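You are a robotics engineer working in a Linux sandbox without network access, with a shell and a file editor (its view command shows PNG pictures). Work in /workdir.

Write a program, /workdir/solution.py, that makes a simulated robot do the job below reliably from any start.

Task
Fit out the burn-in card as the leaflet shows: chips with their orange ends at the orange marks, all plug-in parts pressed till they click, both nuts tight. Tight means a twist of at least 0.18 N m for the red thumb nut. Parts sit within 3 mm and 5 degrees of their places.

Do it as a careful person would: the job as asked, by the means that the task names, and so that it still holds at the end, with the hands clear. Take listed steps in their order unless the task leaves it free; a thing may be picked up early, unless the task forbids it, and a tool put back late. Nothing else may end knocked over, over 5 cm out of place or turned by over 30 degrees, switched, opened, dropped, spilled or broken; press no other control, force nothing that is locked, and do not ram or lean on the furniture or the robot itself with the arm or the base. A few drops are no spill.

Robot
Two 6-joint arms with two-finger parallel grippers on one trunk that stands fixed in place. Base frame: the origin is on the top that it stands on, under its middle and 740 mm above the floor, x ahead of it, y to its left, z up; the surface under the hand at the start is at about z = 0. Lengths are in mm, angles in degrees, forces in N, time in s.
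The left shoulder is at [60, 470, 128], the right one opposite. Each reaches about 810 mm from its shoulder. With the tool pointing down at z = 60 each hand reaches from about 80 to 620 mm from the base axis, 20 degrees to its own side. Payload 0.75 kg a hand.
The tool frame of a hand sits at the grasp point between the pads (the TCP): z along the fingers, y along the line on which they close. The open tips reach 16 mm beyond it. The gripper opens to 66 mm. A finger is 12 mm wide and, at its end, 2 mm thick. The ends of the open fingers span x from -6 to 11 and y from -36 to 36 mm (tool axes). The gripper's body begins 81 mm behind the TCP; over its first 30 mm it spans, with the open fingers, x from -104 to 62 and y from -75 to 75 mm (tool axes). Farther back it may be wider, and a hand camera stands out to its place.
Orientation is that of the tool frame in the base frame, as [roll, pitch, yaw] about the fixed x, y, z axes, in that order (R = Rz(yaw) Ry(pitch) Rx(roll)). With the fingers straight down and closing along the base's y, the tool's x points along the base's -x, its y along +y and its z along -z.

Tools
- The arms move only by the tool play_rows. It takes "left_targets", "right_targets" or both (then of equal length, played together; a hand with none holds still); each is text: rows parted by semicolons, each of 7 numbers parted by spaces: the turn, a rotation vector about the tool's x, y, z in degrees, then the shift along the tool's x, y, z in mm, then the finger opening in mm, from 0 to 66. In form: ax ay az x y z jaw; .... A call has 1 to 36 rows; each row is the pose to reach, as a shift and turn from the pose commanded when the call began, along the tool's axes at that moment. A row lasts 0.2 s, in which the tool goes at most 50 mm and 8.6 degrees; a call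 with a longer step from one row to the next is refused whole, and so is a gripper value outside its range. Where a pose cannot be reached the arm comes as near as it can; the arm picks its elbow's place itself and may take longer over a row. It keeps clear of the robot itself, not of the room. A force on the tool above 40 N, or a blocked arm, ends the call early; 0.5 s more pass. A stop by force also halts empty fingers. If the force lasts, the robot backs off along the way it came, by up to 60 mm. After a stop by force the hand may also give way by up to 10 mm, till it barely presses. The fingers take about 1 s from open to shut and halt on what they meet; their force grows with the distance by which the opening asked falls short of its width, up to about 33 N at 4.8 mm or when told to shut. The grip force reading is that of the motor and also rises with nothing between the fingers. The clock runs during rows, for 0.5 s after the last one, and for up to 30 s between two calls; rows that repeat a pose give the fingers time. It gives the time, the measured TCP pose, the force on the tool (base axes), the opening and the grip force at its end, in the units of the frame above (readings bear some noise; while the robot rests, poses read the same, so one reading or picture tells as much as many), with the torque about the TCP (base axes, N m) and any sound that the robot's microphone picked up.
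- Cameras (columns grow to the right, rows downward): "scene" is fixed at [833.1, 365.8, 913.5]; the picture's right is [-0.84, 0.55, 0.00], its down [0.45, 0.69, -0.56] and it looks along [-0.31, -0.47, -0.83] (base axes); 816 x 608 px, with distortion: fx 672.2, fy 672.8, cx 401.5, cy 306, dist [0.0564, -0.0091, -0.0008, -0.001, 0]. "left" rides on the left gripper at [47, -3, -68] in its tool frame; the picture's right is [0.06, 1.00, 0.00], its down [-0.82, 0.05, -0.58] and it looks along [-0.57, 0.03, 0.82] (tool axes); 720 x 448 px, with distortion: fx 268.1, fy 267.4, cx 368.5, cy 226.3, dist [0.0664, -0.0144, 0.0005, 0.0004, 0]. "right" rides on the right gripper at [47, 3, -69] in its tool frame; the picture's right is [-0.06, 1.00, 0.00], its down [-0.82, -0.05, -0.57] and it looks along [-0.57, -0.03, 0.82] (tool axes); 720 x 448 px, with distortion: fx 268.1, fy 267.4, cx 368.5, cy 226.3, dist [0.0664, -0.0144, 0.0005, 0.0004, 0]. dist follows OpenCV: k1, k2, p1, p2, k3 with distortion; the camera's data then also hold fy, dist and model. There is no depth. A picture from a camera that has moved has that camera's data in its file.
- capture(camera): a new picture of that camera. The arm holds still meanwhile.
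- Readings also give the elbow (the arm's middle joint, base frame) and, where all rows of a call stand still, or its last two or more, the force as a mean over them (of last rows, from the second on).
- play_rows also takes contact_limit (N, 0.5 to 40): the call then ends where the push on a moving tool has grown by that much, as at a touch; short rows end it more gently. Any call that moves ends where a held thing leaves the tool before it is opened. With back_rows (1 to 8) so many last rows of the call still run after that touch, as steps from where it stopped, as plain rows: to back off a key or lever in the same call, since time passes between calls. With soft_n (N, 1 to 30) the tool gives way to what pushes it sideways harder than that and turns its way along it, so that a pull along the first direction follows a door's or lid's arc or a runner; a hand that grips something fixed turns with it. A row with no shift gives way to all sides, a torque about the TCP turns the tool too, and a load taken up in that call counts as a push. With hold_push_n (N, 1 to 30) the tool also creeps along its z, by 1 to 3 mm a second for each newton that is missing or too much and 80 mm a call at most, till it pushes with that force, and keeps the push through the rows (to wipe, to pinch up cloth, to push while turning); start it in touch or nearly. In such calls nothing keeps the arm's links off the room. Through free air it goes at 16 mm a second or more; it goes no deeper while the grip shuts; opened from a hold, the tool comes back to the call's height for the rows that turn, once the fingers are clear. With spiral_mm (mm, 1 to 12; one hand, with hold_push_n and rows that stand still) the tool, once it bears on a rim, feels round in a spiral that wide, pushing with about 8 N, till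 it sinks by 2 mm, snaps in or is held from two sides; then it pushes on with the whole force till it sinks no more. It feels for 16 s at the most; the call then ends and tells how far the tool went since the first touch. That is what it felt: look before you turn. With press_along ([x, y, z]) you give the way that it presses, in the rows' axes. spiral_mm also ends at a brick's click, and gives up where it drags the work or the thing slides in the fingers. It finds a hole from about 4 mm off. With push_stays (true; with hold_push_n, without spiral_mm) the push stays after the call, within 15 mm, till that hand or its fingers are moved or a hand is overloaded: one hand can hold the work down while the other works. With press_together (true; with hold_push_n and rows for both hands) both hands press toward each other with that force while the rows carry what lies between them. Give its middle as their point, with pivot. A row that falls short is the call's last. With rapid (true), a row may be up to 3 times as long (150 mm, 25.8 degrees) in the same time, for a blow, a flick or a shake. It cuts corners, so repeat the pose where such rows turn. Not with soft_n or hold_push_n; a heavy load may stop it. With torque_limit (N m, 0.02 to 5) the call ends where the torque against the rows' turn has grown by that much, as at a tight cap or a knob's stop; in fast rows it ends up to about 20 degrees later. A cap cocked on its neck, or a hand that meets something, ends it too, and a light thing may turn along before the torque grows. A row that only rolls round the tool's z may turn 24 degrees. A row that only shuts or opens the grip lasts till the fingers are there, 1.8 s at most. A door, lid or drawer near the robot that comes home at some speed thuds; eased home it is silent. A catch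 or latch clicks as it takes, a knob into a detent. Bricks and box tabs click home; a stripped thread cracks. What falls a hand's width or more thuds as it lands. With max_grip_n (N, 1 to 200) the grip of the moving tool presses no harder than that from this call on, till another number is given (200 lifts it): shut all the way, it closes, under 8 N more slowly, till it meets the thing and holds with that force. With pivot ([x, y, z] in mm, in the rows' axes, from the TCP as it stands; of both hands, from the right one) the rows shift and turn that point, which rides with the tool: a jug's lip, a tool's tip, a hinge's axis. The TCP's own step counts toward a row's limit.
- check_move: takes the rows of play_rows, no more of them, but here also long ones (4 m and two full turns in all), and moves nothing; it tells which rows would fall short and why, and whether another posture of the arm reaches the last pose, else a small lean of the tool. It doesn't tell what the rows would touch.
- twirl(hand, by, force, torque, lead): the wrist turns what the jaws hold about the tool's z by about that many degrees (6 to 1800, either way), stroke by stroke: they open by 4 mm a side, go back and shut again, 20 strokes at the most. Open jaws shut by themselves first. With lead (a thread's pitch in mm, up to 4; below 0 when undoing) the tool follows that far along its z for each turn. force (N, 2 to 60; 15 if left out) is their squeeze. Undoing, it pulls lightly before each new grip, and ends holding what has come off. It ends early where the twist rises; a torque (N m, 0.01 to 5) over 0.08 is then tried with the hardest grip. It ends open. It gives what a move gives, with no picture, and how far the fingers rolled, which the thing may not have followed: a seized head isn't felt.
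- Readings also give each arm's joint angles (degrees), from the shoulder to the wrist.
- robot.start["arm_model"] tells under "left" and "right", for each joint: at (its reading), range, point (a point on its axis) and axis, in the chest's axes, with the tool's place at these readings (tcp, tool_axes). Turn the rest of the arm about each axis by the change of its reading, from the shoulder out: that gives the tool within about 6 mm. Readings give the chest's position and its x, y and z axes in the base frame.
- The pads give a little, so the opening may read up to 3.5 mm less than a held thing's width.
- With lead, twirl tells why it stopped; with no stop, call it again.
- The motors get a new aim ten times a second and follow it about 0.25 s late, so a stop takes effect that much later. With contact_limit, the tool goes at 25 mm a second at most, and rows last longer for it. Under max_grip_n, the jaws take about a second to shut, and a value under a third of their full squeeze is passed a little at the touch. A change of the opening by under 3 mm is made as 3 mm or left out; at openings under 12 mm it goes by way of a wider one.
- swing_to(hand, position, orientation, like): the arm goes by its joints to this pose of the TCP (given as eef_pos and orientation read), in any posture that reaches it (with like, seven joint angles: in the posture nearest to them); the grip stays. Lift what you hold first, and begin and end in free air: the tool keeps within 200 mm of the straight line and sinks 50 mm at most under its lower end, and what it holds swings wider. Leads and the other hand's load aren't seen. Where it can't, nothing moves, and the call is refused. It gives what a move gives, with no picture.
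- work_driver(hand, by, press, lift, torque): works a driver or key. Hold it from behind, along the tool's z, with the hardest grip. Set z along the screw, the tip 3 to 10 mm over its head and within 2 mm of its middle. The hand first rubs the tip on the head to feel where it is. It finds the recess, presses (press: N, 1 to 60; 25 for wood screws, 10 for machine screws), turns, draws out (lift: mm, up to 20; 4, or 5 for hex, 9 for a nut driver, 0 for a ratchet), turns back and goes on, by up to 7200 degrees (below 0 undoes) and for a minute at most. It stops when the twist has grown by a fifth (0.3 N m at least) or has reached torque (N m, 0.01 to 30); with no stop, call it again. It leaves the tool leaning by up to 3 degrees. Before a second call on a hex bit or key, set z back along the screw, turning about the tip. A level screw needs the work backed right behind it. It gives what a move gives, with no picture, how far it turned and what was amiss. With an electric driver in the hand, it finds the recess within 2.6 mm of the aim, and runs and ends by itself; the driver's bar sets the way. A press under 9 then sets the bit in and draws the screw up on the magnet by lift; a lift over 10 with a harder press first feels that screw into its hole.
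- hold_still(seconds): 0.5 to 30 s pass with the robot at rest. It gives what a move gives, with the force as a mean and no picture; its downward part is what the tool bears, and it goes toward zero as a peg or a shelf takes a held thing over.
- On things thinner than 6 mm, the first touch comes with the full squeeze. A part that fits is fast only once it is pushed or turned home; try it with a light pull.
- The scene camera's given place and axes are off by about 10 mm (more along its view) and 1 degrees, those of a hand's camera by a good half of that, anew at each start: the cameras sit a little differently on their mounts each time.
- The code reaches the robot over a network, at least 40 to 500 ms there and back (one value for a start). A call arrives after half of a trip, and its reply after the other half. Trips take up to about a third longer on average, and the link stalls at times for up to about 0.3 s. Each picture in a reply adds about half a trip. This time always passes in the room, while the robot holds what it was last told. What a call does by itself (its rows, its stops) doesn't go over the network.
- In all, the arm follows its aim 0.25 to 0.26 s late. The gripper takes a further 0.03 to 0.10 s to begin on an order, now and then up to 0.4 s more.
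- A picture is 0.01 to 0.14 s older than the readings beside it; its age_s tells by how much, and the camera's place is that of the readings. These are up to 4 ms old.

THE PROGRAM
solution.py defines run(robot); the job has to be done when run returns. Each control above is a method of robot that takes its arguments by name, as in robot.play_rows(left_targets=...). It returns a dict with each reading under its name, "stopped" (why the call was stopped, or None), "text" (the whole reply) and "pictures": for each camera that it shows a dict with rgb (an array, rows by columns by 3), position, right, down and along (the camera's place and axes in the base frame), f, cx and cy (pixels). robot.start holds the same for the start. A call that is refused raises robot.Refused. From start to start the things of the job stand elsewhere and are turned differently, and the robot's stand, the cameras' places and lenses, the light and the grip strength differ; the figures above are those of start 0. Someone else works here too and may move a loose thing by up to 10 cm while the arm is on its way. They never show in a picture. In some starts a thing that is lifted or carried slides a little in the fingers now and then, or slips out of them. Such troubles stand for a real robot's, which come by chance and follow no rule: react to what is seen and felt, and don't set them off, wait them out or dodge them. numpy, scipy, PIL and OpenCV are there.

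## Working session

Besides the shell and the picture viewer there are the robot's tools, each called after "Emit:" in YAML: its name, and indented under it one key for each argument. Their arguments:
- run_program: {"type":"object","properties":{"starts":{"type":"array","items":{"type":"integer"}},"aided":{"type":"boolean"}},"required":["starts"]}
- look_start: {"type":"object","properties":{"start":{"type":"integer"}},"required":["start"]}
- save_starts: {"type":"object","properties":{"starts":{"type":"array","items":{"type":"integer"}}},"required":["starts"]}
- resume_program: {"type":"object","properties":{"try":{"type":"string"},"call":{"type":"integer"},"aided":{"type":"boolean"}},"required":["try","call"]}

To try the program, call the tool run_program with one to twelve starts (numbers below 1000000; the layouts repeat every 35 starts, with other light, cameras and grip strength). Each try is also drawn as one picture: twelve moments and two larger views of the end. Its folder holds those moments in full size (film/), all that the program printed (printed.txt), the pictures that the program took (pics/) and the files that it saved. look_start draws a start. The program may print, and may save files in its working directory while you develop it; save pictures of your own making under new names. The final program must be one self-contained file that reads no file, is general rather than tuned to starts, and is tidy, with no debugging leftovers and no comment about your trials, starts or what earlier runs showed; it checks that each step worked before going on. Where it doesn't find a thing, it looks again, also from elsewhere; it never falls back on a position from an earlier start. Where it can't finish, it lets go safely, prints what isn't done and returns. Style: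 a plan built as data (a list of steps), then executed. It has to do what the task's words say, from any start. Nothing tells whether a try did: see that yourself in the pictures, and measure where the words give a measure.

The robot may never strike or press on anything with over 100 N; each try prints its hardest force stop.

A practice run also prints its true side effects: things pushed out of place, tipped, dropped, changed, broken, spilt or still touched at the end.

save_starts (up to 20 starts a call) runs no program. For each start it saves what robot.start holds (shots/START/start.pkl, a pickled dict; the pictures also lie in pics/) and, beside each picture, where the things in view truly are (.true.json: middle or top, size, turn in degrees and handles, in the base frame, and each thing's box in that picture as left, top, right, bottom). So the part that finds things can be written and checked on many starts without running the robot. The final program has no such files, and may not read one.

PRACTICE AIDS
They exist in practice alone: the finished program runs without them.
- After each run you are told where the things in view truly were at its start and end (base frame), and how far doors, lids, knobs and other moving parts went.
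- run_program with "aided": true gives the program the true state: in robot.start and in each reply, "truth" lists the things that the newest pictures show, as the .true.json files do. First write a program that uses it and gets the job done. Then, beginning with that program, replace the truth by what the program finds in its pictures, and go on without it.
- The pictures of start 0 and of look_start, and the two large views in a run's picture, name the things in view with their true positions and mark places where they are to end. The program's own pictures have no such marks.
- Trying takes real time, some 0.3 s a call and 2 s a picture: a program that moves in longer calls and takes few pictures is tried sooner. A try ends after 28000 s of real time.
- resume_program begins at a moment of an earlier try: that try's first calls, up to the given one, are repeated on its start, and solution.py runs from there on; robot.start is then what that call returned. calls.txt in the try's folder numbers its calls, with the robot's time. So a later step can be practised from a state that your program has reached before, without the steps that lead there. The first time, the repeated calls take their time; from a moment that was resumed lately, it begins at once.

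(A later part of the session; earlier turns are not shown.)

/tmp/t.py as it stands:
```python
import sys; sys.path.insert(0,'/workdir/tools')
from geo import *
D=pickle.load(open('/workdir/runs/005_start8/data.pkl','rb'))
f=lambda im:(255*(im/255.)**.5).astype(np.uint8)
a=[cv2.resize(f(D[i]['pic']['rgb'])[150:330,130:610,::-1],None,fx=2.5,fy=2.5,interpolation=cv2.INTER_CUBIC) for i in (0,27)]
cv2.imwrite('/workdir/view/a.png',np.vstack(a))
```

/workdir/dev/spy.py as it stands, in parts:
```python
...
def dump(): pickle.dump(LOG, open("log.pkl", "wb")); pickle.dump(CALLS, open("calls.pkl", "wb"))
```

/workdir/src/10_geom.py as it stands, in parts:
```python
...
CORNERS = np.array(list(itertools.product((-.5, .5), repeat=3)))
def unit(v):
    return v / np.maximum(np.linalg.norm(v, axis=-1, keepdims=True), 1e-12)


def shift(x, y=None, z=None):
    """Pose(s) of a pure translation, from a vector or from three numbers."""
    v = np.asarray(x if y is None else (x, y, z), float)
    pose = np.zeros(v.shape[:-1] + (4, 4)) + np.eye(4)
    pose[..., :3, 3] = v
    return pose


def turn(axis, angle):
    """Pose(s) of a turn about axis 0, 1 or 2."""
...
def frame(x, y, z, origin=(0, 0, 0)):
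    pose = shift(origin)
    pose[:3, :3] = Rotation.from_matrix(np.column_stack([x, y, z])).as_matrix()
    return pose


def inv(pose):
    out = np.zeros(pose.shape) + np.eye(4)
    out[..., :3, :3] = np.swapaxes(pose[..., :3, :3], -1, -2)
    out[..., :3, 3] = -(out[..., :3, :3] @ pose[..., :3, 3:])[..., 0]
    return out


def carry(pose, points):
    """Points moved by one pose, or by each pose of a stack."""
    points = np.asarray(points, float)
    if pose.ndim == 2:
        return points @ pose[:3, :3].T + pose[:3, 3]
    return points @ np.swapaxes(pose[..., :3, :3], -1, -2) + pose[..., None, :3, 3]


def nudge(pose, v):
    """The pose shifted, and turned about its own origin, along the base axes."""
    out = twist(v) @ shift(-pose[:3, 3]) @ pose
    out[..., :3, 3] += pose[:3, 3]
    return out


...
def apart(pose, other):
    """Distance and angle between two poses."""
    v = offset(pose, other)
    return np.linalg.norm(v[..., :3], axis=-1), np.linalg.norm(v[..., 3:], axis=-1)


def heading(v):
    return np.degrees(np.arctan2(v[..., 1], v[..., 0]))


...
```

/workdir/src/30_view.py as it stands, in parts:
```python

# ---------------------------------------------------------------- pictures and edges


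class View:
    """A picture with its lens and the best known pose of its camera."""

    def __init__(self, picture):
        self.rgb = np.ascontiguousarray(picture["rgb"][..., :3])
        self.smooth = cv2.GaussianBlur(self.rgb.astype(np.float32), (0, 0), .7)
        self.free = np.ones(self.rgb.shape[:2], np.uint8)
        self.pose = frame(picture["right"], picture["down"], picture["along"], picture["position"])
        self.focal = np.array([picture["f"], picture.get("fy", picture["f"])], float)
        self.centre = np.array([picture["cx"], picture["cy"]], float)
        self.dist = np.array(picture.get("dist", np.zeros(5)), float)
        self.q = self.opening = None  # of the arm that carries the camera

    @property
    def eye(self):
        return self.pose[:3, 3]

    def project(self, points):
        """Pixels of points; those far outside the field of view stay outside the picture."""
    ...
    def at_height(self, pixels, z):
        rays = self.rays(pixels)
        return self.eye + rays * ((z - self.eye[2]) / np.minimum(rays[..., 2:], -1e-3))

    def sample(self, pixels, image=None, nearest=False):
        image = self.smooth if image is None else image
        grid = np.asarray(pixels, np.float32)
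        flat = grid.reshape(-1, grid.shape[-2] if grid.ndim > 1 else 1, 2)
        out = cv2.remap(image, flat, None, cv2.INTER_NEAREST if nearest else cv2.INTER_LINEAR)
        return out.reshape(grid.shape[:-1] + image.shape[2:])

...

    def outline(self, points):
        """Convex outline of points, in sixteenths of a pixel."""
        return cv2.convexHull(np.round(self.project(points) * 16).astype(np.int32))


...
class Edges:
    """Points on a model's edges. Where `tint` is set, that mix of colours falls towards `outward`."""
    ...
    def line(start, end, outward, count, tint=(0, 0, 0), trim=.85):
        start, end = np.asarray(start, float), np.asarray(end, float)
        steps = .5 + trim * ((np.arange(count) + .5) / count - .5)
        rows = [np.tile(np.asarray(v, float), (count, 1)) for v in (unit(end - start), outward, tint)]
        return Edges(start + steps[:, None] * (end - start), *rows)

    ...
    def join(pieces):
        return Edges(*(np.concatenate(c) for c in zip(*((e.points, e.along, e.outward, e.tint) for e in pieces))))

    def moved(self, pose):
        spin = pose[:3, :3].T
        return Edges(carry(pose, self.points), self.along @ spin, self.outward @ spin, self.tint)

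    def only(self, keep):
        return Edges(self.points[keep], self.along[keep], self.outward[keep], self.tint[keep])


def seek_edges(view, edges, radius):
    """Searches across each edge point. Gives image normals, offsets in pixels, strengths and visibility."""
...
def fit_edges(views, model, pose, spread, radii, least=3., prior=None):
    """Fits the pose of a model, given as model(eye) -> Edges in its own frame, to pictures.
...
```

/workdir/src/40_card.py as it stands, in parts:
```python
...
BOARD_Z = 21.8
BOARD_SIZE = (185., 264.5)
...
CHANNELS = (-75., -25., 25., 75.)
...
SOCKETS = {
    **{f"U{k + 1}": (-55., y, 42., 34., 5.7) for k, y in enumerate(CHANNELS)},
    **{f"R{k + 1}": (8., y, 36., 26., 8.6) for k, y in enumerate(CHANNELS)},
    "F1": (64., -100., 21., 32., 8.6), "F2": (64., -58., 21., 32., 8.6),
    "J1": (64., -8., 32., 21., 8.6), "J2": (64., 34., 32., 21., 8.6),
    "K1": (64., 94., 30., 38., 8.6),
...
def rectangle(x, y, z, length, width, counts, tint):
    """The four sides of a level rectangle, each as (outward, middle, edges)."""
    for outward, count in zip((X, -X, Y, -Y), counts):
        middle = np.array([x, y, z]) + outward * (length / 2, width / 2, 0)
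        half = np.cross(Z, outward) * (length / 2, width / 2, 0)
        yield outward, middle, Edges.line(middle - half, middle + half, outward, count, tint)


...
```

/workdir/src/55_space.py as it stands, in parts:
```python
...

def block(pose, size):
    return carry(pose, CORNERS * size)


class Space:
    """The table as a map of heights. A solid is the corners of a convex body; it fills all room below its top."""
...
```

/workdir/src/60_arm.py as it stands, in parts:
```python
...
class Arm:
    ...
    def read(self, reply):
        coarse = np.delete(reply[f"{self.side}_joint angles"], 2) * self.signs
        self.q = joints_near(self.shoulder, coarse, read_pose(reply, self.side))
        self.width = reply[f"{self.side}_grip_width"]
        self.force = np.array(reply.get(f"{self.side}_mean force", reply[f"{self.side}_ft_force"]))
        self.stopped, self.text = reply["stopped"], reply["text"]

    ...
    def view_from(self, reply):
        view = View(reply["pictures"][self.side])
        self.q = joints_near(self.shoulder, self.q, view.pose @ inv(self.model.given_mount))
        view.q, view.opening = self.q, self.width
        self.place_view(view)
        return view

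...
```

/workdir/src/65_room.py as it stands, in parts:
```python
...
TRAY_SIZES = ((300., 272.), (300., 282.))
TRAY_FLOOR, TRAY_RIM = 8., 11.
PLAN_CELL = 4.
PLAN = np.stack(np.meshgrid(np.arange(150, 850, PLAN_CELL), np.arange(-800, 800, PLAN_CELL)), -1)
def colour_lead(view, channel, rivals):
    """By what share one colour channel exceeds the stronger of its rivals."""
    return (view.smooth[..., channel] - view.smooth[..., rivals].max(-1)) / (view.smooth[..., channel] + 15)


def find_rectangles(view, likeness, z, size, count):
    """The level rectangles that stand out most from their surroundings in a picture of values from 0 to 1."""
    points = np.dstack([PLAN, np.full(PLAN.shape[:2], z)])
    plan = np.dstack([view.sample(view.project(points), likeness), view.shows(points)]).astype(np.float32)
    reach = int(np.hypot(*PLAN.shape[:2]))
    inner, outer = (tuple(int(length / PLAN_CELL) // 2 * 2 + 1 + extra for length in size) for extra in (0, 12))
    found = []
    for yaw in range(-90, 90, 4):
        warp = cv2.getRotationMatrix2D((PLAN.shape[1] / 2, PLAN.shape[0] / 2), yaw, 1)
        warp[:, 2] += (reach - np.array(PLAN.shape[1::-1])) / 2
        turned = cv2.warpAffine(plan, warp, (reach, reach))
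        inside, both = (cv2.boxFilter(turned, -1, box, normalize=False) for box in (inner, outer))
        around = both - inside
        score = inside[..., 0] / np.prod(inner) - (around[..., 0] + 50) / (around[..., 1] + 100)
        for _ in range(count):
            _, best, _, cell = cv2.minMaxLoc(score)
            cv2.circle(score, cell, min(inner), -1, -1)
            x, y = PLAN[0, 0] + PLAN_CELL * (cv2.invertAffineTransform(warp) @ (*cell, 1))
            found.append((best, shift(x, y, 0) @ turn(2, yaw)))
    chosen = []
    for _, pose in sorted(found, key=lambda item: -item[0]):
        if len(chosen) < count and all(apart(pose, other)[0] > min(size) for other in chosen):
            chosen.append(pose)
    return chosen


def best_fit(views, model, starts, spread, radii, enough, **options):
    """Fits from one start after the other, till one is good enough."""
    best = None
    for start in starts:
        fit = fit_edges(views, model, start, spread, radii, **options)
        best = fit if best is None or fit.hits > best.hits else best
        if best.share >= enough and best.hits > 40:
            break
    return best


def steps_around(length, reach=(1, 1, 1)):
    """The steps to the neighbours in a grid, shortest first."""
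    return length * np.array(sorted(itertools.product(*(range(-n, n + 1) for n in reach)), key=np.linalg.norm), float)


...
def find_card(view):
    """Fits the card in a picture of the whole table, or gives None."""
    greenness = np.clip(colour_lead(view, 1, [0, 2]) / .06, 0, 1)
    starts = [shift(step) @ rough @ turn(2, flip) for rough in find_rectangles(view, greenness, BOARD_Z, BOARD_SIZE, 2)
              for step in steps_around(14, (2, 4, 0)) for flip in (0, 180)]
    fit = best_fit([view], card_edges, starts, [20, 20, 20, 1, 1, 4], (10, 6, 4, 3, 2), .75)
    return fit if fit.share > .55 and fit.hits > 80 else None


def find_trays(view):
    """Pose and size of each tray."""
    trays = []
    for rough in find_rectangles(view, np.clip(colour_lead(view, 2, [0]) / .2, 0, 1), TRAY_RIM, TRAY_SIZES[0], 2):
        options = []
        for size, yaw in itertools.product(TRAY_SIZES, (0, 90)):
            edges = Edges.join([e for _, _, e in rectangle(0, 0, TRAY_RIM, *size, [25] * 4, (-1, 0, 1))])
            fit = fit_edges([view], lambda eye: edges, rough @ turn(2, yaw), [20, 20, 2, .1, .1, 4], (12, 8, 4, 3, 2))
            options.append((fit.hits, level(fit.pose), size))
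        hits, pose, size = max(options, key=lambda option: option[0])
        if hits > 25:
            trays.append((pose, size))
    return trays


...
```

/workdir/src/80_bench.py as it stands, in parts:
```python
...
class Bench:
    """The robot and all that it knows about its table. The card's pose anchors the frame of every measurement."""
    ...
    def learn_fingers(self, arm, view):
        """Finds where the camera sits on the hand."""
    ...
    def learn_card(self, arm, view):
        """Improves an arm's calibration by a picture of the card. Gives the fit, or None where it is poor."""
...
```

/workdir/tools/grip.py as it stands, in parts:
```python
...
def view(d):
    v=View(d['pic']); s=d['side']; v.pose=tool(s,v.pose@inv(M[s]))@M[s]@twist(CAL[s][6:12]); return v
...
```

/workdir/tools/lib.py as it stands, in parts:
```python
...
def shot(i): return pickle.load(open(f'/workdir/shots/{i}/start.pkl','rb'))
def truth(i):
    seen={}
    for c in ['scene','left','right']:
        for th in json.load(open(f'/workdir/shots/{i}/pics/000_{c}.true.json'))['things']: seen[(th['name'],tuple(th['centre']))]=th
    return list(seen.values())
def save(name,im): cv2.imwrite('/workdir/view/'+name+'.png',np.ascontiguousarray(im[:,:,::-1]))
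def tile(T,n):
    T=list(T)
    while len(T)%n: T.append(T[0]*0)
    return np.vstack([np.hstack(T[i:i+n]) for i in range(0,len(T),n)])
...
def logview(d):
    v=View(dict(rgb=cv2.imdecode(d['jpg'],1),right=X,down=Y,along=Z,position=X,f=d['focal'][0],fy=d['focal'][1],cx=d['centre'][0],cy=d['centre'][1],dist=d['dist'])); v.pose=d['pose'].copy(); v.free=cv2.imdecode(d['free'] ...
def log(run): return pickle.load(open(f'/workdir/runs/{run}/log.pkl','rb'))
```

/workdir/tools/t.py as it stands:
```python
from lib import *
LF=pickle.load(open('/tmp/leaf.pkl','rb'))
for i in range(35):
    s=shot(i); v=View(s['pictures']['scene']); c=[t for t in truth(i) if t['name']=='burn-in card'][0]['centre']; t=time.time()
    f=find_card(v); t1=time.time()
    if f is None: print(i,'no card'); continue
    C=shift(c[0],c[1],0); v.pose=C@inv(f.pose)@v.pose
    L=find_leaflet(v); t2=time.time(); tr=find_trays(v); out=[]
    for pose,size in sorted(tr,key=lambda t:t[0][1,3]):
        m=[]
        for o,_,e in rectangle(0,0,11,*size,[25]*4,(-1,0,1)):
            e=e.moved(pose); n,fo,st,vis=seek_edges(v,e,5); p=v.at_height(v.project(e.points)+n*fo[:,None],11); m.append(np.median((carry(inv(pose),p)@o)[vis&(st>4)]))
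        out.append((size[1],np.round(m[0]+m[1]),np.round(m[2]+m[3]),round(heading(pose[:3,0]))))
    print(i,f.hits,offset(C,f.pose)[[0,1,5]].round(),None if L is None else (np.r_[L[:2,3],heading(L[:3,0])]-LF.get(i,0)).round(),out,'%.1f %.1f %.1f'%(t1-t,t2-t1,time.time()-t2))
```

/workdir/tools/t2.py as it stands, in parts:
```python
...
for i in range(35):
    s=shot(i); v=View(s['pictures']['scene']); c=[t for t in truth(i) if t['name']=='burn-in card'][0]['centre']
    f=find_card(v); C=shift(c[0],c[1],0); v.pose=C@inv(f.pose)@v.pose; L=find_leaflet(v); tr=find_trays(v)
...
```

```bash
cd /workdir/tools; cat > t3.py <<'E'
from lib import *
T=[]
for i in (10,18):
    s=shot(i); v=View(s['pictures']['scene']); c=[t for t in truth(i) if t['name']=='burn-in card'][0]['centre']
    g=np.clip(colour_lead(v,1,[0,2])/.06,0,1)
    for R in find_rectangles(v,g,BOARD_Z,BOARD_SIZE,2): print(i,R[:2,3]-c[:2],heading(R[:3,0]))
    T+=[v.rgb[::2,::2],np.repeat((g[::2,::2,None]*255).astype(np.uint8),3,2)]
save('a',np.hstack(T))
E
python t3.py
```

```text
10 [-57.89  69.68] -42.0
10 [-154.17 -124.09] -2.0
18 [ 5. 46.] -90.0
18 [-255.36  162.72] 10.0
```

View /workdir/view/a.png

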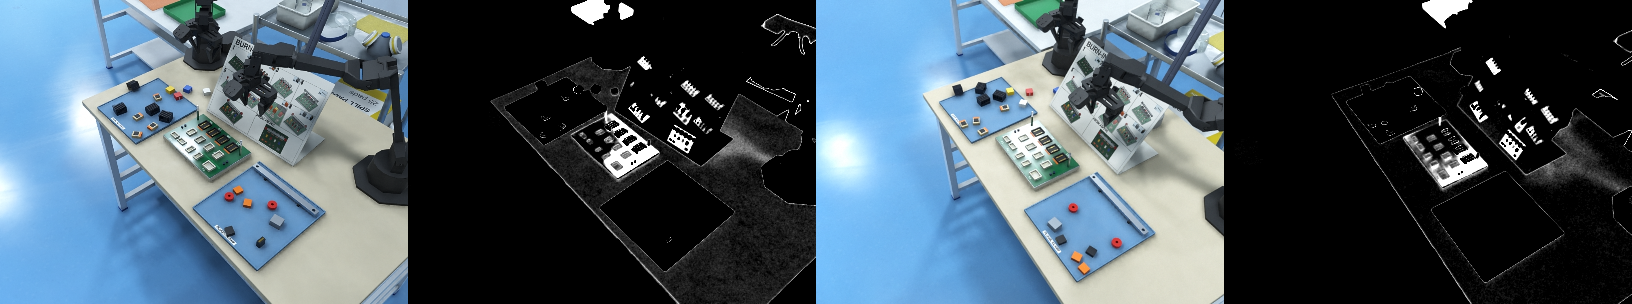

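```bash
cd /workdir; cat > tools/ed.py <<'E'
def sub(f,*pairs):
    p='/workdir/src/'+f if '/' not in f else '/workdir/'+f; s=open(p).read()
    for a,b in pairs:
        assert a in s,(f,a); s=s.replace(a,b)
    open(p,'w').write(s)
def between(f,a,b,new):
    p='/workdir/src/'+f if '/' not in f else '/workdir/'+f; s=open(p).read(); i=s.index(a); j=len(s) if b is None else s.index(b,i+1)
    open(p,'w').write(s[:i]+new+s[j:])
E
cd tools; python - <<'E'
from ed import *
between('65_room.py','def find_rectangles','def best_fit','''def find_pattern(view, values, z, patches, count, spacing):
    """The poses at which level patches (x, y, length, width, weight) best match a picture of values."""
    pixels = view.project(np.dstack([PLAN, np.full(PLAN.shape[:2], z)]))
    plan, found, half = view.sample(pixels, values.astype(np.float32)), [], 70
    for yaw in range(-180, 180, 4):
        kernel = np.zeros((2 * half + 1,) * 2, np.float32)
        for x, y, length, width, weight in patches:
            corners = block(turn(2, yaw) @ shift(x, y, 0), (length, width, 0))[:, :2] / PLAN_CELL + half
            cv2.fillConvexPoly(kernel, cv2.convexHull(np.round(16 * corners).astype(np.int32)), weight, shift=4)
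        score = cv2.filter2D(plan, -1, kernel, borderType=cv2.BORDER_CONSTANT)
        for _ in range(count):
            _, best, _, cell = cv2.minMaxLoc(score)
            cv2.circle(score, cell, int(spacing / PLAN_CELL), -1e9, -1)
            found.append((best, shift(*PLAN[cell[::-1]], 0) @ turn(2, yaw)))
    chosen = []
    for _, pose in sorted(found, key=lambda item: -item[0]):
        if len(chosen) < count and all(apart(pose, other)[0] > spacing for other in chosen):
            chosen.append(pose)
    return chosen


''')
between('65_room.py','    greenness = np.clip','    fit = best_fit([view], card_edges','''    brightness = np.log(view.smooth.mean(2) + 10)
    contrast = np.clip(brightness - cv2.GaussianBlur(brightness, (0, 0), 12), -.3, .3)
    patches = [(*socket[:4], -1. if name.startswith("U") else 1.) for name, socket in SOCKETS.items()]
    starts = [shift(step) @ rough for rough in find_pattern(view, contrast, BOARD_Z + 6, patches, 6, 20)
              for step in steps_around(10, (1, 1, 0))]
''')
sub('65_room.py',('''    for rough in find_rectangles(view, np.clip(colour_lead(view, 2, [0]) / .2, 0, 1), TRAY_RIM, TRAY_SIZES[0], 2):
''','''    blueness = np.clip(colour_lead(view, 2, [0]) / .2, 0, 1) - .5
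    for rough in find_pattern(view, blueness, TRAY_RIM, [(0, 0, 350, 325, -3.), (0, 0, 300, 275, 1.)], 2, 280):
'''))
E
python t.py 2>/dev/null | sed 's/np.float64//g; s/\.0//g' | cut -c1-110 | awk 'NR%5==0 || /no/ || /^1[08] /'; python t2.py
```

```text
4 305 [ 1. -5.  0.] [288. -86.  -0.] [(272, (301), (273), -180), (282, (301), (279), 180)] 0.4 0.2 0.4
9 295 [12. -1. -1.] [ 2. -2.  0.] [(272, (302), (270), 179), (282, (303), (288), 179)] 0.5 0.2 0.4
10 260 [-19.  19.  -1.] [278.  31.   6.] [(272, (302), (273), -178), (282, (302), (280), -178)] 0.4 0.2 0.4
14 295 [15. -1. -1.] [ 302. -100.    4.] [(272, (299), (270), -179), (282, (300), (284), 180)] 0.4 0.2 0.4
16 no card
18 no card
19 306 [-10. -30.   1.] [272. -20.   1.] [(272, (305), (272), -180), (282, (304), (284), -180)] 0.4 0.2 0.4
24 268 [ 1. -2. -0.] [ 1.  1. -0.] [(272, (300), (275), -180), (282, (300), (279), 180)] 0.4 0.2 0.4
29 310 [27.  2.  0.] [271. -74.   4.] [(272, (299), (273), -180), (282, (299), (279), 180)] 0.5 0.4 0.4
34 281 [ 11. -14.   1.] [ 0. -1. -0.] [(272, (299), (275), -180), (282, (299), (279), -180)] 0.5 0.2 0.5
0 [113. 151. 185.] [210. 204. 182.] [170. 172. 168.]
4 [111. 146. 180.] [213. 201. 178.] [190. 187. 181.]
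8 [108. 153. 191.] [212. 214. 191.] [186. 197. 192.]
12 [113. 156. 188.] [222. 222. 198.] [177. 186. 181.]Traceback (most recent call last):
  File "/workdir/tools/t2.py", line 6, in <module>
    f=find_card(v); C=shift(c[0],c[1],0); v.pose=C@inv(f.pose)@v.pose; L=find_leaflet(v); tr=find_trays(v)
                                                       ^^^^^^
AttributeError: 'NoneType' object has no attribute 'pose'
```

```bash
cd /workdir/tools; cat > t3.py <<'E'
from lib import *
S=[(View(shot(i)['pictures']['scene']),[t for t in truth(i) if t['name']=='burn-in card'][0]['centre']) for i in range(35)]
def test(name,val,patches):
    o=[]
    for i,(v,c) in enumerate(S):
        R=find_pattern(v,val(v),BOARD_Z+6,patches,6,20)
        ok=[k for k,r in enumerate(R) if np.abs(r[:2,3]-c[:2]).max()<42 and abs(heading(r[:3,0]))<5]
        o.append(ok[0] if ok else 9)
    print(name,''.join(map(str,o)))
def con(v,s=12,c=.3):
    b=np.log(v.smooth[...,0]+10); return np.clip(b-cv2.GaussianBlur(b,(0,0),s),-c,c)
base=[(*s[:4],-1. if n.startswith('U') else 1.) for n,s in SOCKETS.items()]
test('a',con,base)
p2=[(0,0,185,264,-.4)]+[(*s[:4],-1. if n.startswith('U') else 1.5) for n,s in SOCKETS.items()]+[(-30,y,6,30,2.) for y in CHANNELS]
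test('b',con,p2)
test('c',lambda v:con(v,7,.25),p2)
p3=[(0,0,225,304,.3)]+p2
test('d',lambda v:con(v,10,.25),p3)
E
python t3.py
```

```text
a 05190000009000209090000902405009003
b 00090000001000009090000000000002000
c 00090000001000009090000000000002000
d 00990000001000003091000000000000000
```

```bash
cd /workdir/tools; cat >> t3.py <<'E'
def edge(v):
    b=v.smooth; g=np.sqrt((cv2.Sobel(b,-1,1,0)**2+cv2.Sobel(b,-1,0,1)**2).sum(2))/8
    return np.clip(g/12,0,1)-.35
p4=[(0,0,175,254,-.7)]+[(s[0],s[1],s[2]+2,s[3]+2,1.) for n,s in SOCKETS.items()]
test('e',edge,p4)
test('f',lambda v:edge(v)-.5*np.clip(colour_lead(v,1,[0,2])/.1,0,1),p4)
def gr(v): return np.clip(colour_lead(v,1,[0])/.12,0,1)*(colour_lead(v,2,[1])<.03)-.2
p5=[(0,0,225,304,-.5),(0,0,185,264,1)]+[(*s[:4],-.5) for n,s in SOCKETS.items()]
test('g',gr,p5)
E
sed -i "/^test('[abcd]'/d" t3.py; python t3.py
```

```text
e 09900099943099219009090001099100990
f 00000000000000000009000000000000000
g 00000000000000000009000000000000000
```

```bash
cd /workdir/tools; python - <<'E'
from ed import *
between('65_room.py','    brightness = np.log(view.smooth.mean(2) + 10)\n    contrast','    fit = best_fit([view], card_edges','''    greenness = np.clip(colour_lead(view, 1, [0]) / .12, 0, 1) * (colour_lead(view, 2, [1]) < .03) - .2
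    patches = [(0, 0, 225, 304, -.5), (0, 0, *BOARD_SIZE, 1.)] + [(*socket[:4], -.5) for socket in SOCKETS.values()]
    starts = [shift(step) @ rough @ turn(2, flip) for rough in find_pattern(view, greenness, BOARD_Z, patches, 4, 20)
              for step in steps_around(12, (2, 2, 0)) for flip in (0, 180)]
''')
E
python t.py 2>/dev/null | grep -c "no card"; python t2.py
```

```text
0
0 [113. 151. 185.] [210. 204. 182.] [170. 172. 168.]
4 [111. 146. 180.] [213. 201. 178.] [190. 187. 181.]
8 [108. 153. 192.] [212. 214. 191.] [186. 197. 192.]
12 [113. 156. 188.] [222. 222. 198.] [177. 186. 180.]
16 [105. 152. 190.] [214. 215. 194.] [184. 194. 191.]
20 [121. 160. 194.] [235. 223. 197.] [214. 211. 202.]
24 [110. 148. 183.] [219. 213. 189.] [179. 182. 177.]
28 [109. 151. 181.] [212. 209. 184.] [189. 193. 183.]
32 [112. 149. 174.] [198. 188. 156.] [185. 185. 173.]
tray-table           35 [-0.36  0.28 -0.39] [-0.32  0.32 -0.32] [-0.29  0.34 -0.29]
leaf-table           35 [-0.06  0.06 -0.2 ] [-0.05  0.08 -0.12] [-0.03  0.11 -0.04]
table                35 [-0.01 -0.17  5.22] [ 0.02 -0.12  5.37] [ 0.06 -0.08  5.48]
heat sink            111 [-0.2   0.2  -1.91] [-0.12  0.25 -1.6 ] [-0.08  0.3  -1.04]
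clamp bar            35 [-0.11  0.13 -0.34] [-0.09  0.16 -0.19] [-0.07  0.18 -0.03]
chip carrier         139 [-0.11 -0.02 -1.16] [-0.07  0.14 -1.03] [ 0.16  0.19 -0.84]
yellow load module   34 [-0.01 -1.46 -0.04] [ 0.05 -0.79  0.05] [ 0.09 -0.51  0.13]
red load module      35 [ 0.3  -0.01 -1.34] [ 0.72  0.09 -0.7 ] [ 1.28  0.12 -0.18]
white load module    35 [-0.06  0.08  0.03] [-0.04  0.11  0.12] [-0.    0.15  0.22]
blue load module     35 [-0.75  0.36 -0.77] [-0.43  0.64 -0.49] [-0.15  0.84 -0.15]
orange fuse holder   70 [ 0.4  -0.99 -0.5 ] [ 0.49 -0.74 -0.38] [ 0.6  -0.54 -0.3 ]
```

```bash
cd /workdir/tools; cat > t2.py <<'E'
from lib import *
T=[]
for run in ('009_start19','009_start4'):
    L=[d for d in log(run) if d['tag']=='survey']
    T+=[logview(d).rgb[:300,60:660] for d in L[::2][:5]]
save('a',tile(T[:9],3))
d=[d for d in log('009_start19') if d['tag']=='survey'][0]; print(type(d['truth']), d['truth'] if not isinstance(d['truth'],dict) else d['truth'].keys())
E
python t2.py | cut -c1-2500
```

```text
<class 'list'> [{'name': 'burn-in card', 'centre': [425.0, -20.0, 46.0], 'size': [270.0, 190.0, 92.0], 'yaw': 90.0, 'tilt': 0, 'foot_top_z': [0.0, 92.0]}, {'name': 'heat sink', 'centre': [338.0, -475.0, 21.0], 'size': [36.0, 44.0, 28.0], 'yaw': 162.0, 'tilt': 17, 'foot_top_z': [0.0, 42.0]}, {'name': 'heat sink', 'centre': [600.0, -452.0, 21.0], 'size': [36.0, 44.0, 28.0], 'yaw': 65.0, 'tilt': 22, 'foot_top_z': [0.0, 42.0]}, {'name': 'heat sink', 'centre': [410.0, -360.0, 22.0], 'size': [36.0, 44.0, 28.0], 'yaw': -87.0, 'tilt': 0, 'foot_top_z': [8.0, 36.0]}, {'name': 'heat sink', 'centre': [472.0, -201.0, 24.0], 'size': [36.0, 44.0, 28.0], 'yaw': 152.0, 'tilt': 5, 'foot_top_z': [8.0, 41.0]}, {'name': 'clamp bar', 'centre': [330.0, 290.0, 21.0], 'size': [262.0,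 20.0, 10.0], 'yaw': 90.0, 'tilt': 0, 'foot_top_z': [16.0, 26.0]}, {'name': 'chip carrier', 'centre': [498.0, -359.0, 16.0], 'size': [26.0, 34.0, 15.0], 'yaw': 92.0, 'tilt': 0, 'foot_top_z': [8.0, 23.0]}, {'name': 'chip carrier', 'centre': [557.0, -354.0, 16.0], 'size': [26.0, 34.0, 15.0], 'yaw': -55.0, 'tilt': 0, 'foot_top_z': [8.0, 23.0]}, {'name': 'chip carrier', 'centre': [439.0, -437.0, 16.0], 'size': [26.0, 34.0, 15.0], 'yaw': -173.0, 'tilt': 0, 'foot_top_z': [8.0, 23.0]}, {'name': 'chip carrier', 'centre': [560.0, -254.0, 16.0], 'size': [26.0, 34.0, 15.0], 'yaw': 42.0, 'tilt': 0, 'foot_top_z': [8.0, 23.0]}, {'name': 'yellow load module', 'centre': [264.0, -335.0, 9.0], 'size': [18.0, 28.0, 28.0], 'yaw': -138.0, 'tilt': 90, 'foot_top_z': [0.0, 18.0]}, {'name': 'red load module', 'centre': [359.0, -378.0, 17.0], 'size': [18.0, 28.0, 28.0], 'yaw': -38.0, 'tilt': 90, 'foot_top_z': [8.0, 26.0]}, {'name': 'white load module', 'centre': [351.0, -305.0, 17.0], 'size': [18.0, 28.0, 28.0], 'yaw': -102.0, 'tilt': 90, 'foot_top_z': [8.0, 26.0]}, {'name': 'blue load module', 'centre': [198.0, -294.0, 9.0], 'size': [18.0, 28.0, 28.0], 'yaw': 89.0, 'tilt': 90, 'foot_top_z': [0.0, 18.0]}, {'name': 'orange fuse holder', 'centre': [603.0, 469.0, 7.0], 'size': [24.0, 13.0, 26.0], 'yaw': -159.0, 'tilt': 90, 'foot_top_z': [0.0, 13.0]}, {'name': 'orange fuse holder', 'centre': [381.0, 219.0, 15.0], 'size': [24.0, 13.0, 26.0], 'yaw': -9.0, 'tilt': 90, 'foot_top_z': [8.0, 21.0]}]
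```

View /workdir/view/a.png

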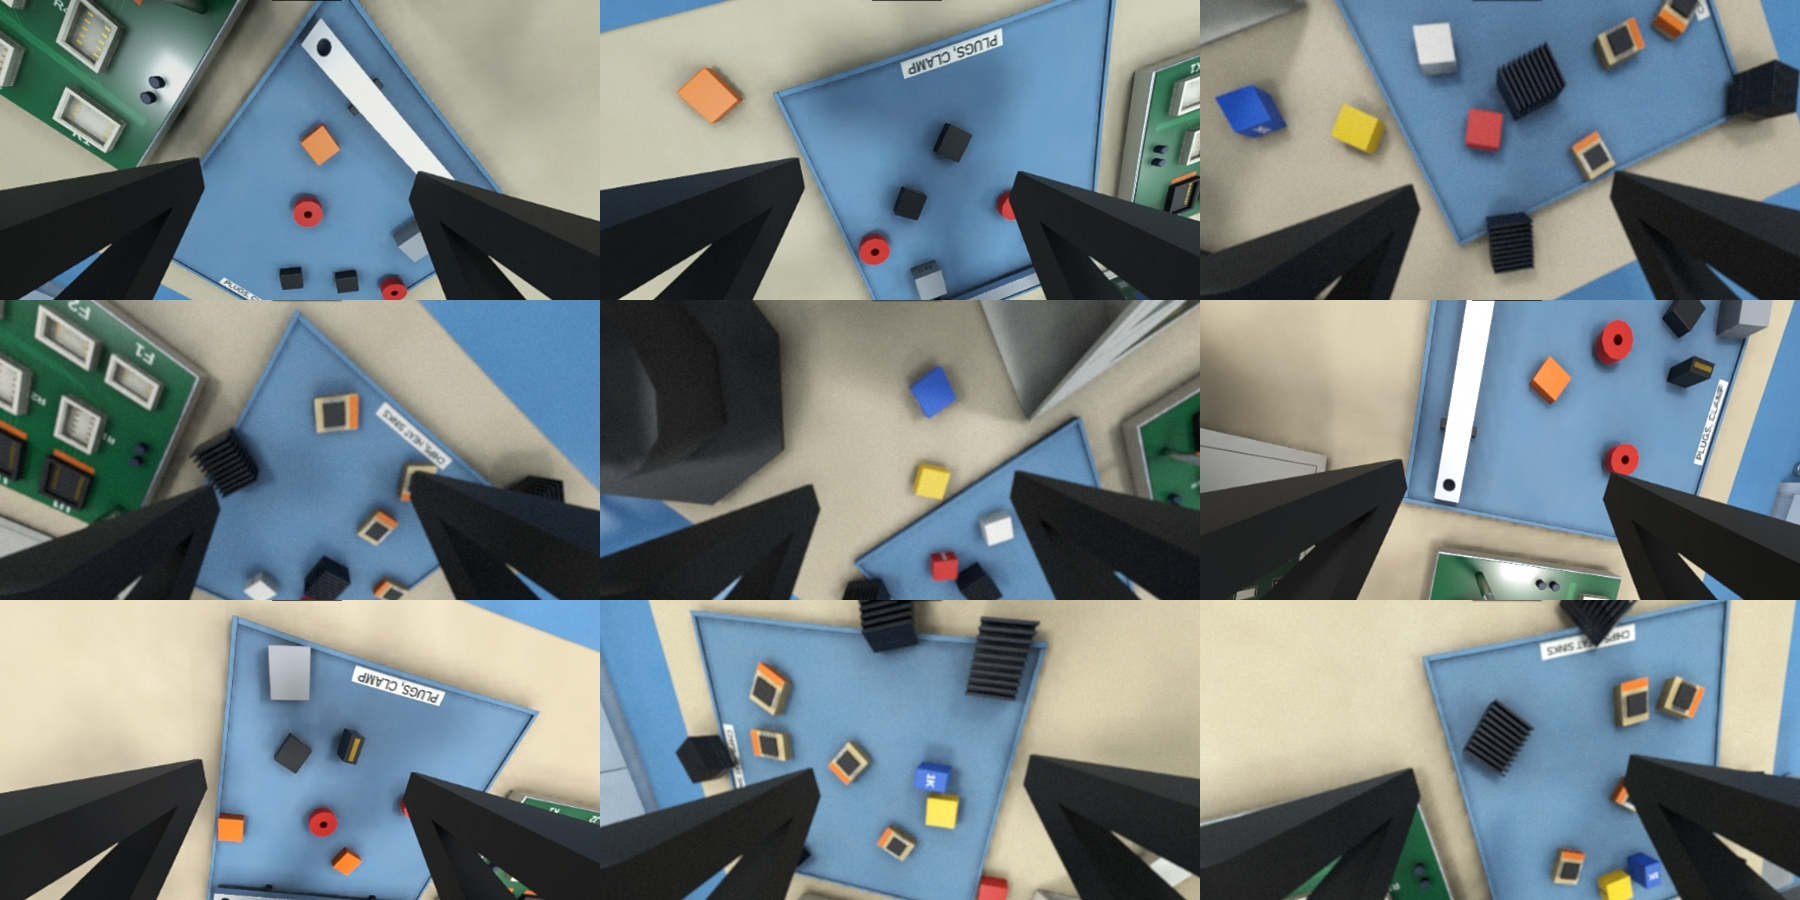

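```bash
cd /workdir/tools; cat > cal8.py <<'E'
from lib import *
s=shot(8); CAL={}; C=shift(425,-20,0)
c=[t for t in truth(8) if t['name']=='burn-in card'][0]['centre']; C=shift(c[0],c[1],0)
class R: start=s
b=Bench(R); b.card=C
D5=pickle.load(open('/workdir/runs/005_start8/data.pkl','rb'))
def getview(d):
    a=b.arms[d['side']]; a.read(d['r']); return a,a.view_from({'pictures':{d['side']:d['pic']}})
for d in D5:
    if 'pic' not in d: continue
    a,v=getview(d)
    if v.opening>20 and len(a.model.finger_sights)<8: b.learn_fingers(a,v)
    if d['tag']=='card': b.learn_card(a,v)
D=[d for d in pickle.load(open('/workdir/runs/006_start8/data.pkl','rb')) if d['tag']=='part']
V=[getview(d)[1] for d in D]
pickle.dump([dict(tag='part',jpg=cv2.imencode('.png',v.rgb)[1],pose=v.pose,free=cv2.imencode('.png',v.free)[1],focal=v.focal,centre=v.centre,dist=v.dist) for v in V],open('/workdir/runs/006_start8/log.pkl','wb'))
for a in b.arms.values(): print(a.model.values,len(a.model.card_sights))
E
python cal8.py; cat > t2.py <<'E'
from lib import *
V=[logview(d) for d in log('006_start8')]
def prism(n,size):
    if n==4: ring=np.array([(1,1),(-1,1),(-1,-1),(1,-1)])*np.array(size[:2])/2
    else: a=np.radians(np.arange(n)*360/n+180/n); ring=np.c_[np.cos(a),np.sin(a)]*size[0]/2/np.cos(np.pi/n)
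    top=np.c_[ring,np.full(n,size[2]/2)]; bot=top*(1,1,-1); N=[unit(np.r_[(ring[k]+ring[k-1])/np.array(size[:2])**2,0]) for k in range(n)]; E=[]
    for k in range(n): E+=[(top[k-1],top[k],Z,N[k]),(bot[k-1],bot[k],-Z,N[k]),(bot[k],top[k],N[k],N[(k+1)%n])]
    return E
def model(n,size,eye,ref=None):
    P=[];vis=[]
    for k,(a,b_,n1,n2) in enumerate(prism(n,size)):
        f=((eye-a)@n1>0) or ((eye-a)@n2>0); 
        if n>4 and k%3==2: f=((eye-a)@n1>0)!=((eye-a)@n2>0)
        vis.append(f if ref is None else ref[k])
        if vis[-1]: P.append(Edges.line(a,b_,n1+n2,8 if n==4 else 3))
    return Edges.join(P),vis
def measure(name,idx,px,n,size,z0=8):
    views=[V[i] for i in idx]; p=views[0].at_height(np.array([px],float),z0+size[2])[0]; best=None
    for yaw in range(0,180 if n==4 else 30,10):
        f=fit_edges(views,lambda eye:model(n,size,eye)[0],shift(p[0],p[1],z0+size[2]/2)@turn(2,yaw),[5,5,2,1,1,10],(8,5,3,2),5.)
        if best is None or f.hits>best.hits: best=f
    x=np.r_[size,np.zeros(6+3*len(views))]
    def pts(x,k,ref=None):
        pose=shift(x[9+3*k:12+3*k])@nudge(best.pose,x[3:9]); e,vis=model(n,x[:3] if n==4 else x[[0,0,2]],carry(inv(pose),views[k].eye),ref); return e.moved(pose),vis
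    for rad in (4,3,2,2):
        obs=[]
        for k,v in enumerate(views):
            e,vis=pts(x,k); nn,fo,st,ok=seek_edges(v,e,rad); obs.append((v.project(e.points)+nn*fo[:,None],nn,ok&(st>5),vis))
        x=least_squares(lambda x:np.concatenate([((views[k].project(pts(x,k,vis)[0].points)-uv)*nn).sum(1)[g]/.4 for k,(uv,nn,g,vis) in enumerate(obs)]+[x[9:]/.4]),x,loss='cauchy',max_nfev=10).x
    pose=nudge(best.pose,x[3:9]); print(name,x[:3],'centre',pose[:3,3],'foot',(pose[2,3]-x[2]/2).round(1),best.hits,best.seen); return pose
O={}
O['relay']=measure('relay',[0,1,2],(386,153),4,(30,29,22))
O['plugU']=measure('plug up',[3,4,5],(369,168),4,(24,13,24))
O['plug']=measure('plug',[6,7,8],(357,157),4,(24,24,13))
O['nut']=measure('nut',[9,10,11],(367,157),12,(30,30,13))
O['fuse']=measure('fuse',[12,13],(361,158),4,(24,26,13))
O['red']=measure('red',[20,21,22],(370,146),4,(28,28,18))
O['chip']=measure('chip',[26,27,28],(374,143),4,(34,26,13))
O['sink']=measure('sink',[29,30,31],(359,143),4,(44,36,28))
pickle.dump(O,open('/tmp/P.pkl','wb'))
T=[]
for name,i,h in (('chip',26,6),('chip',27,6),('plugU',3,12),('nut',9,6),('sink',29,14),('sink',31,14)):
    a,b_=np.meshgrid(np.arange(-25,25,1/6),np.arange(-25,25,1/6)); im=V[i].sample(V[i].project(carry(O[name],np.stack([a,b_,0*a+h],-1))),V[i].rgb)
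    im=(255*(im/255)**(.5 if name=='sink' else .8)).astype(np.uint8)
    for k in range(0,300,30): im[k,:8]=im[:8,k]=im[k,146:154]=im[146:154,k]=(255,0,255)
    T.append(im)
save('a',np.hstack(T))
E
python t2.py
```

```text
[-0.    0.02 -0.15  0.7  -0.   -1.47  2.07 -3.81  2.3  -0.02 -0.   -0.32 -0.62 -0.63 -2.92 -0.07 -0.08 -0.17] 16
[ 0.   -0.01 -0.25 -3.74  1.17  2.51  7.61 -1.86 -1.15 -0.56 -0.57 -0.    2.8   2.57 -1.89 -0.1   0.21  1.15] 16
relay [29.61 29.55 21.49] centre [482.3  266.69  16.61] foot 5.9 93 176
plug up [23.58 12.56 25.29] centre [530.1  320.43  18.82] foot 6.2 143 184
plug [23.36 25.44 12.91] centre [505.78 349.47  12.42] foot 6.0 112 176
nut [  29.09 2182.09   11.09] centre [428.09 320.01  16.12] foot 10.6 83 165
fuse [24.35 26.93 15.5 ] centre [572.17 285.74  19.21] foot 11.5 69 128
red [27.71 27.58 17.72] centre [ 348.06 -340.86   15.13] foot 6.3 115 176
chip [34.   25.83 11.3 ] centre [ 378.09 -269.24   12.24] foot 6.6 104 176
sink [43.98 35.93 27.65] centre [ 514.21 -320.33   19.68] foot 5.9 116 160
```

View /workdir/view/a.png

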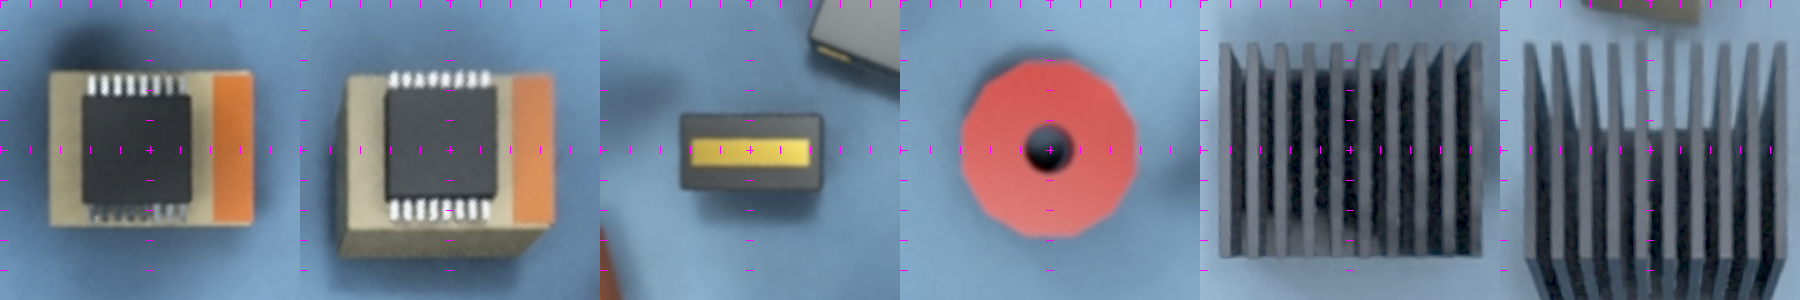

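```bash
cd /workdir
cat > src/42_parts.py <<'E'


# ---------------------------------------------------------------- the parts

TURNS = np.array([frame(x, y, np.cross(x, y)) for x, y in itertools.product(np.vstack([np.eye(3), -np.eye(3)]), repeat=2)
                  if x @ y == 0])


def block(pose, size):
    return carry(pose, CORNERS * size)


class Kind:
    """A kind of part: a prism about its z, which points up once it is fitted.

    Marks are level patches (x, y, z, length, width, colour). `labelled` says that the top differs from the foot.
    """

    def __init__(self, name, colour, size, count, sides=4, bevel=0., crown=0., marks=(), labelled=True, halves=2):
        self.name, self.colour, self.size, self.count = name, colour, np.array(size, float), count
        self.sides, self.crown, self.marks, self.labelled = sides, crown, marks, labelled
        angles = np.arange(sides) * 360 / sides
        normals = carry(turn(2, angles), [X])[:, 0]
        ring = carry(turn(2, angles + 180 / sides), [X])[:, 0] / np.cos(np.pi / sides)
        tops, feet = ((ring + way * Z) * (self.size - bevel) / 2 for way in (1, -1))
        self.corners = np.vstack([tops, feet])
        lines = [line for k in range(sides) for line in (
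            (tops[k - 1], tops[k], Z, normals[k]), (feet[k - 1], feet[k], -Z, normals[k]),
            (feet[k], tops[k], normals[k], normals[(k + 1) % sides]))]
        counts = [int(np.clip(np.linalg.norm(b - a) / 4.5, 2, 24)) for a, b, _, _ in lines]
        self.rims = Edges.join([Edges.line(a, b, m + n, count) for (a, b, m, n), count in zip(lines, counts)])
        self.rim_faces = np.repeat([line[2:] for line in lines], counts, 0)
        self.details = [edges for x, y, z, length, width, _ in marks
                        for _, _, edges in rectangle(x, y, z, length, width, [3] * 4, (0, 0, 0))]
        # Turns that leave the outline as it is, and those after which the part fits its place just as well.
        self.lookalikes = TURNS[np.abs(np.abs(TURNS[:, :3, :3]) @ self.size - self.size).max(1) < 2.5]
        self.equals = turn(2, np.arange(halves) * 360 / halves)
        if not labelled:
            self.equals = np.vstack([self.equals, self.equals @ turn(0, 180)])

    def facing(self, eyes):
        """For each rim point, the cosines under which its two faces are seen."""
        return (unit(eyes[..., None, :] - self.rims.points)[..., None, :] * self.rim_faces).sum(-1)

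    def silhouette(self, eye):
        facing = self.facing(eye)
        edges = self.rims.only(facing.prod(1) < 0)
        edges.tint = np.full_like(edges.tint, 1 / 3)
        return edges

    def edges(self, eye, details=True):
        facing = self.facing(eye)
        creases = (facing.min(1) > .25) & (np.abs((self.rim_faces[:, 0] * self.rim_faces[:, 1]).sum(1)) < .1)
        seen = [self.rims.only((facing.prod(1) < 0) | creases)]
        return Edges.join(seen + [e for e in self.details if details and unit(eye - e.points[0])[2] > .3])

    def rests(self):
        """The distinct ways to lie on a level top, as turns."""
        ways = []
        for way in TURNS:
            twins = self.equals if self.colour == "chip" else self.lookalikes
            if not any(np.allclose((way @ twin)[2, :3], old[2, :3]) for twin in twins for old in ways):
                ways.append(way)
        return np.array(ways)

    def solid(self, pose):
        crown = [block(pose @ shift(x, y, z), (length, width, 0)) for x, y, z, length, width, _ in self.marks]
        return np.concatenate([carry(pose, self.corners), *crown], -2)

    def set_on(self, poses, height):
        """The poses, raised or lowered till the part's lowest point is at that height."""
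        return shift((height - self.solid(poses)[..., 2].min(-1))[..., None] * Z) @ poses


CHIP = Kind("chip", "chip", (34, 26, 12), 4, crown=3., halves=1,
            marks=((-2, 0, 9, 18, 18, "dark"), (13.7, 0, 6, 6.6, 26, "orange")))
SINK = Kind("heat sink", "black", (44, 36, 28), 4)
BAR = Kind("clamp bar", "white", (262, 20, 10), 1, labelled=False)
NUT = Kind("thumb nut", "red", (29, 29, 12), 2, sides=12, labelled=False, halves=12)
MODULES = [Kind(f"{colour} load module", colour, (28, 18, 28), 1, bevel=.35) for colour in ("yellow", "red", "white", "blue")]
FUSE = Kind("fuse holder", "orange", (24, 13, 26), 2, bevel=.35, labelled=False)
RELAY = Kind("relay", "grey", (30, 22, 30), 1, bevel=.35)
PLUG = Kind("shorting plug", "black", (24, 13, 26), 2, bevel=.35)
KINDS = [BAR, CHIP, SINK, NUT, *MODULES, FUSE, RELAY, PLUG]


@dataclass(eq=False)
class Part:
    """`views` show the part where it lies now. Till it is `oriented`, any lookalike of its pose may be the true one."""
    kind: Kind
    pose: np.ndarray
    views: list = field(default_factory=list)
    oriented: bool = False
    fitted: bool = False

    def solid(self):
        return self.kind.solid(self.pose)
E
python - <<'E'
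import sys; sys.path.insert(0,'tools')
from ed import *
sub('55_space.py',('''def block(pose, size):
    return carry(pose, CORNERS * size)


''',''))
sub('30_view.py',('''        self.q = self.opening = None  # of the arm that carries the camera
''','''        self.q = self.opening = None  # of the arm that carries the camera
        self.colours = {}
'''),
('''    def outline(self, points):''','''    def without(self, solids):
        """The same picture with the pixels of these solids left out."""
        view = copy.copy(self)
        view.free = self.free.copy()
        for solid in solids:
            if carry(inv(self.pose), solid)[:, 2].min() > 5:
                cv2.fillConvexPoly(view.free, self.outline(solid), 0, shift=4)
        return view

    def likeness(self, colour):
        if not self.colours:
            self.colours.update(colour_maps(self.smooth))
        return self.colours[colour]

    def tinted(self, colour):
        """The same picture in grey, bright where it has that colour."""
        view = copy.copy(self)
        view.smooth = cv2.cvtColor(self.likeness(colour), cv2.COLOR_GRAY2RGB).astype(np.float32)
        return view

    def outline(self, points):'''),
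('''class View:''','''def ramp(value, low, high):
    return np.clip((value - low) / (high - low), 0, 1)


def colour_maps(rgb):
    """How much each pixel looks like each colour, from 0 to 100. The beige table sets the white balance."""
    logs = np.log(rgb + 8)
    u, v = logs[..., 0] - logs[..., 1], logs[..., 2] - logs[..., 1]
    table = (np.abs(u - .02) < .08) & (np.abs(v + .13) < .08) & (rgb[..., 1] > 130)
    if table.sum() > 5000:
        u, v = u - np.median(u[table]) + .02, v - np.median(v[table]) - .13
    hue, strength, light = np.degrees(np.arctan2(v, u)), np.hypot(u, v), rgb.max(2)
    bluish = (v + .13 - u + .02) / .63  # 0 on the table, 1 on a tray
    plain = ramp(np.abs(u + v + .08), .2, .12) * ramp(bluish, .1, .2) * ramp(bluish, .8, .62)
    dark = ramp(light, 100, 65) * ramp(strength, .65, .45)
    maps = {"red": ramp(strength, .2, .45) * ramp(np.abs(hue), 36, 24),
            "orange": ramp(strength, .35, .6) * ramp(np.abs(hue + 54), 22, 15),
            "yellow": ramp(strength, .3, .55) * ramp(np.abs(hue + 87), 19, 12),
            "blue": ramp(v, .32, .48) * ramp(v + .5 * u, .14, .24) * ramp(u, 0, -.15),
            "white": plain * ramp(light, 90, 130),
            "grey": plain * ramp(light, 50, 80),
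            "black": np.maximum(dark, plain * ramp(light, 150, 110)),
            "dark": ramp(light, 130, 90),
            "chip": np.maximum(ramp(bluish, .8, .5) * ramp(u, -.25, -.15), dark)}
    return {name: (100 * value).astype(np.uint8) for name, value in maps.items()}


class View:'''))
E
cat > tools/t2.py <<'E'
from lib import *
T=[]
pal={'red':(255,0,0),'orange':(255,140,0),'yellow':(255,255,0),'blue':(0,0,255),'white':(255,255,255),'black':(255,0,255)}
for run,idx in (('009_start19',(0,4,8)),('009_start4',(2,6,8)),('006_start8',(3,5,23))):
    L=[d for d in log(run) if d['tag'] in('survey','part')]
    for i in idx:
        v=logview(L[i]); im=np.zeros(v.rgb.shape)+v.likeness('chip')[...,None]/100*np.array([0,80,0])
        for k,c in pal.items(): a=v.likeness(k)[...,None]/100; im=im*(1-a)+a*np.array(c)
        T.append(im.astype(np.uint8)[:300,60:660])
save('a',tile(T,3))
E
cd tools; python t2.py
```

```text
(no output)
```

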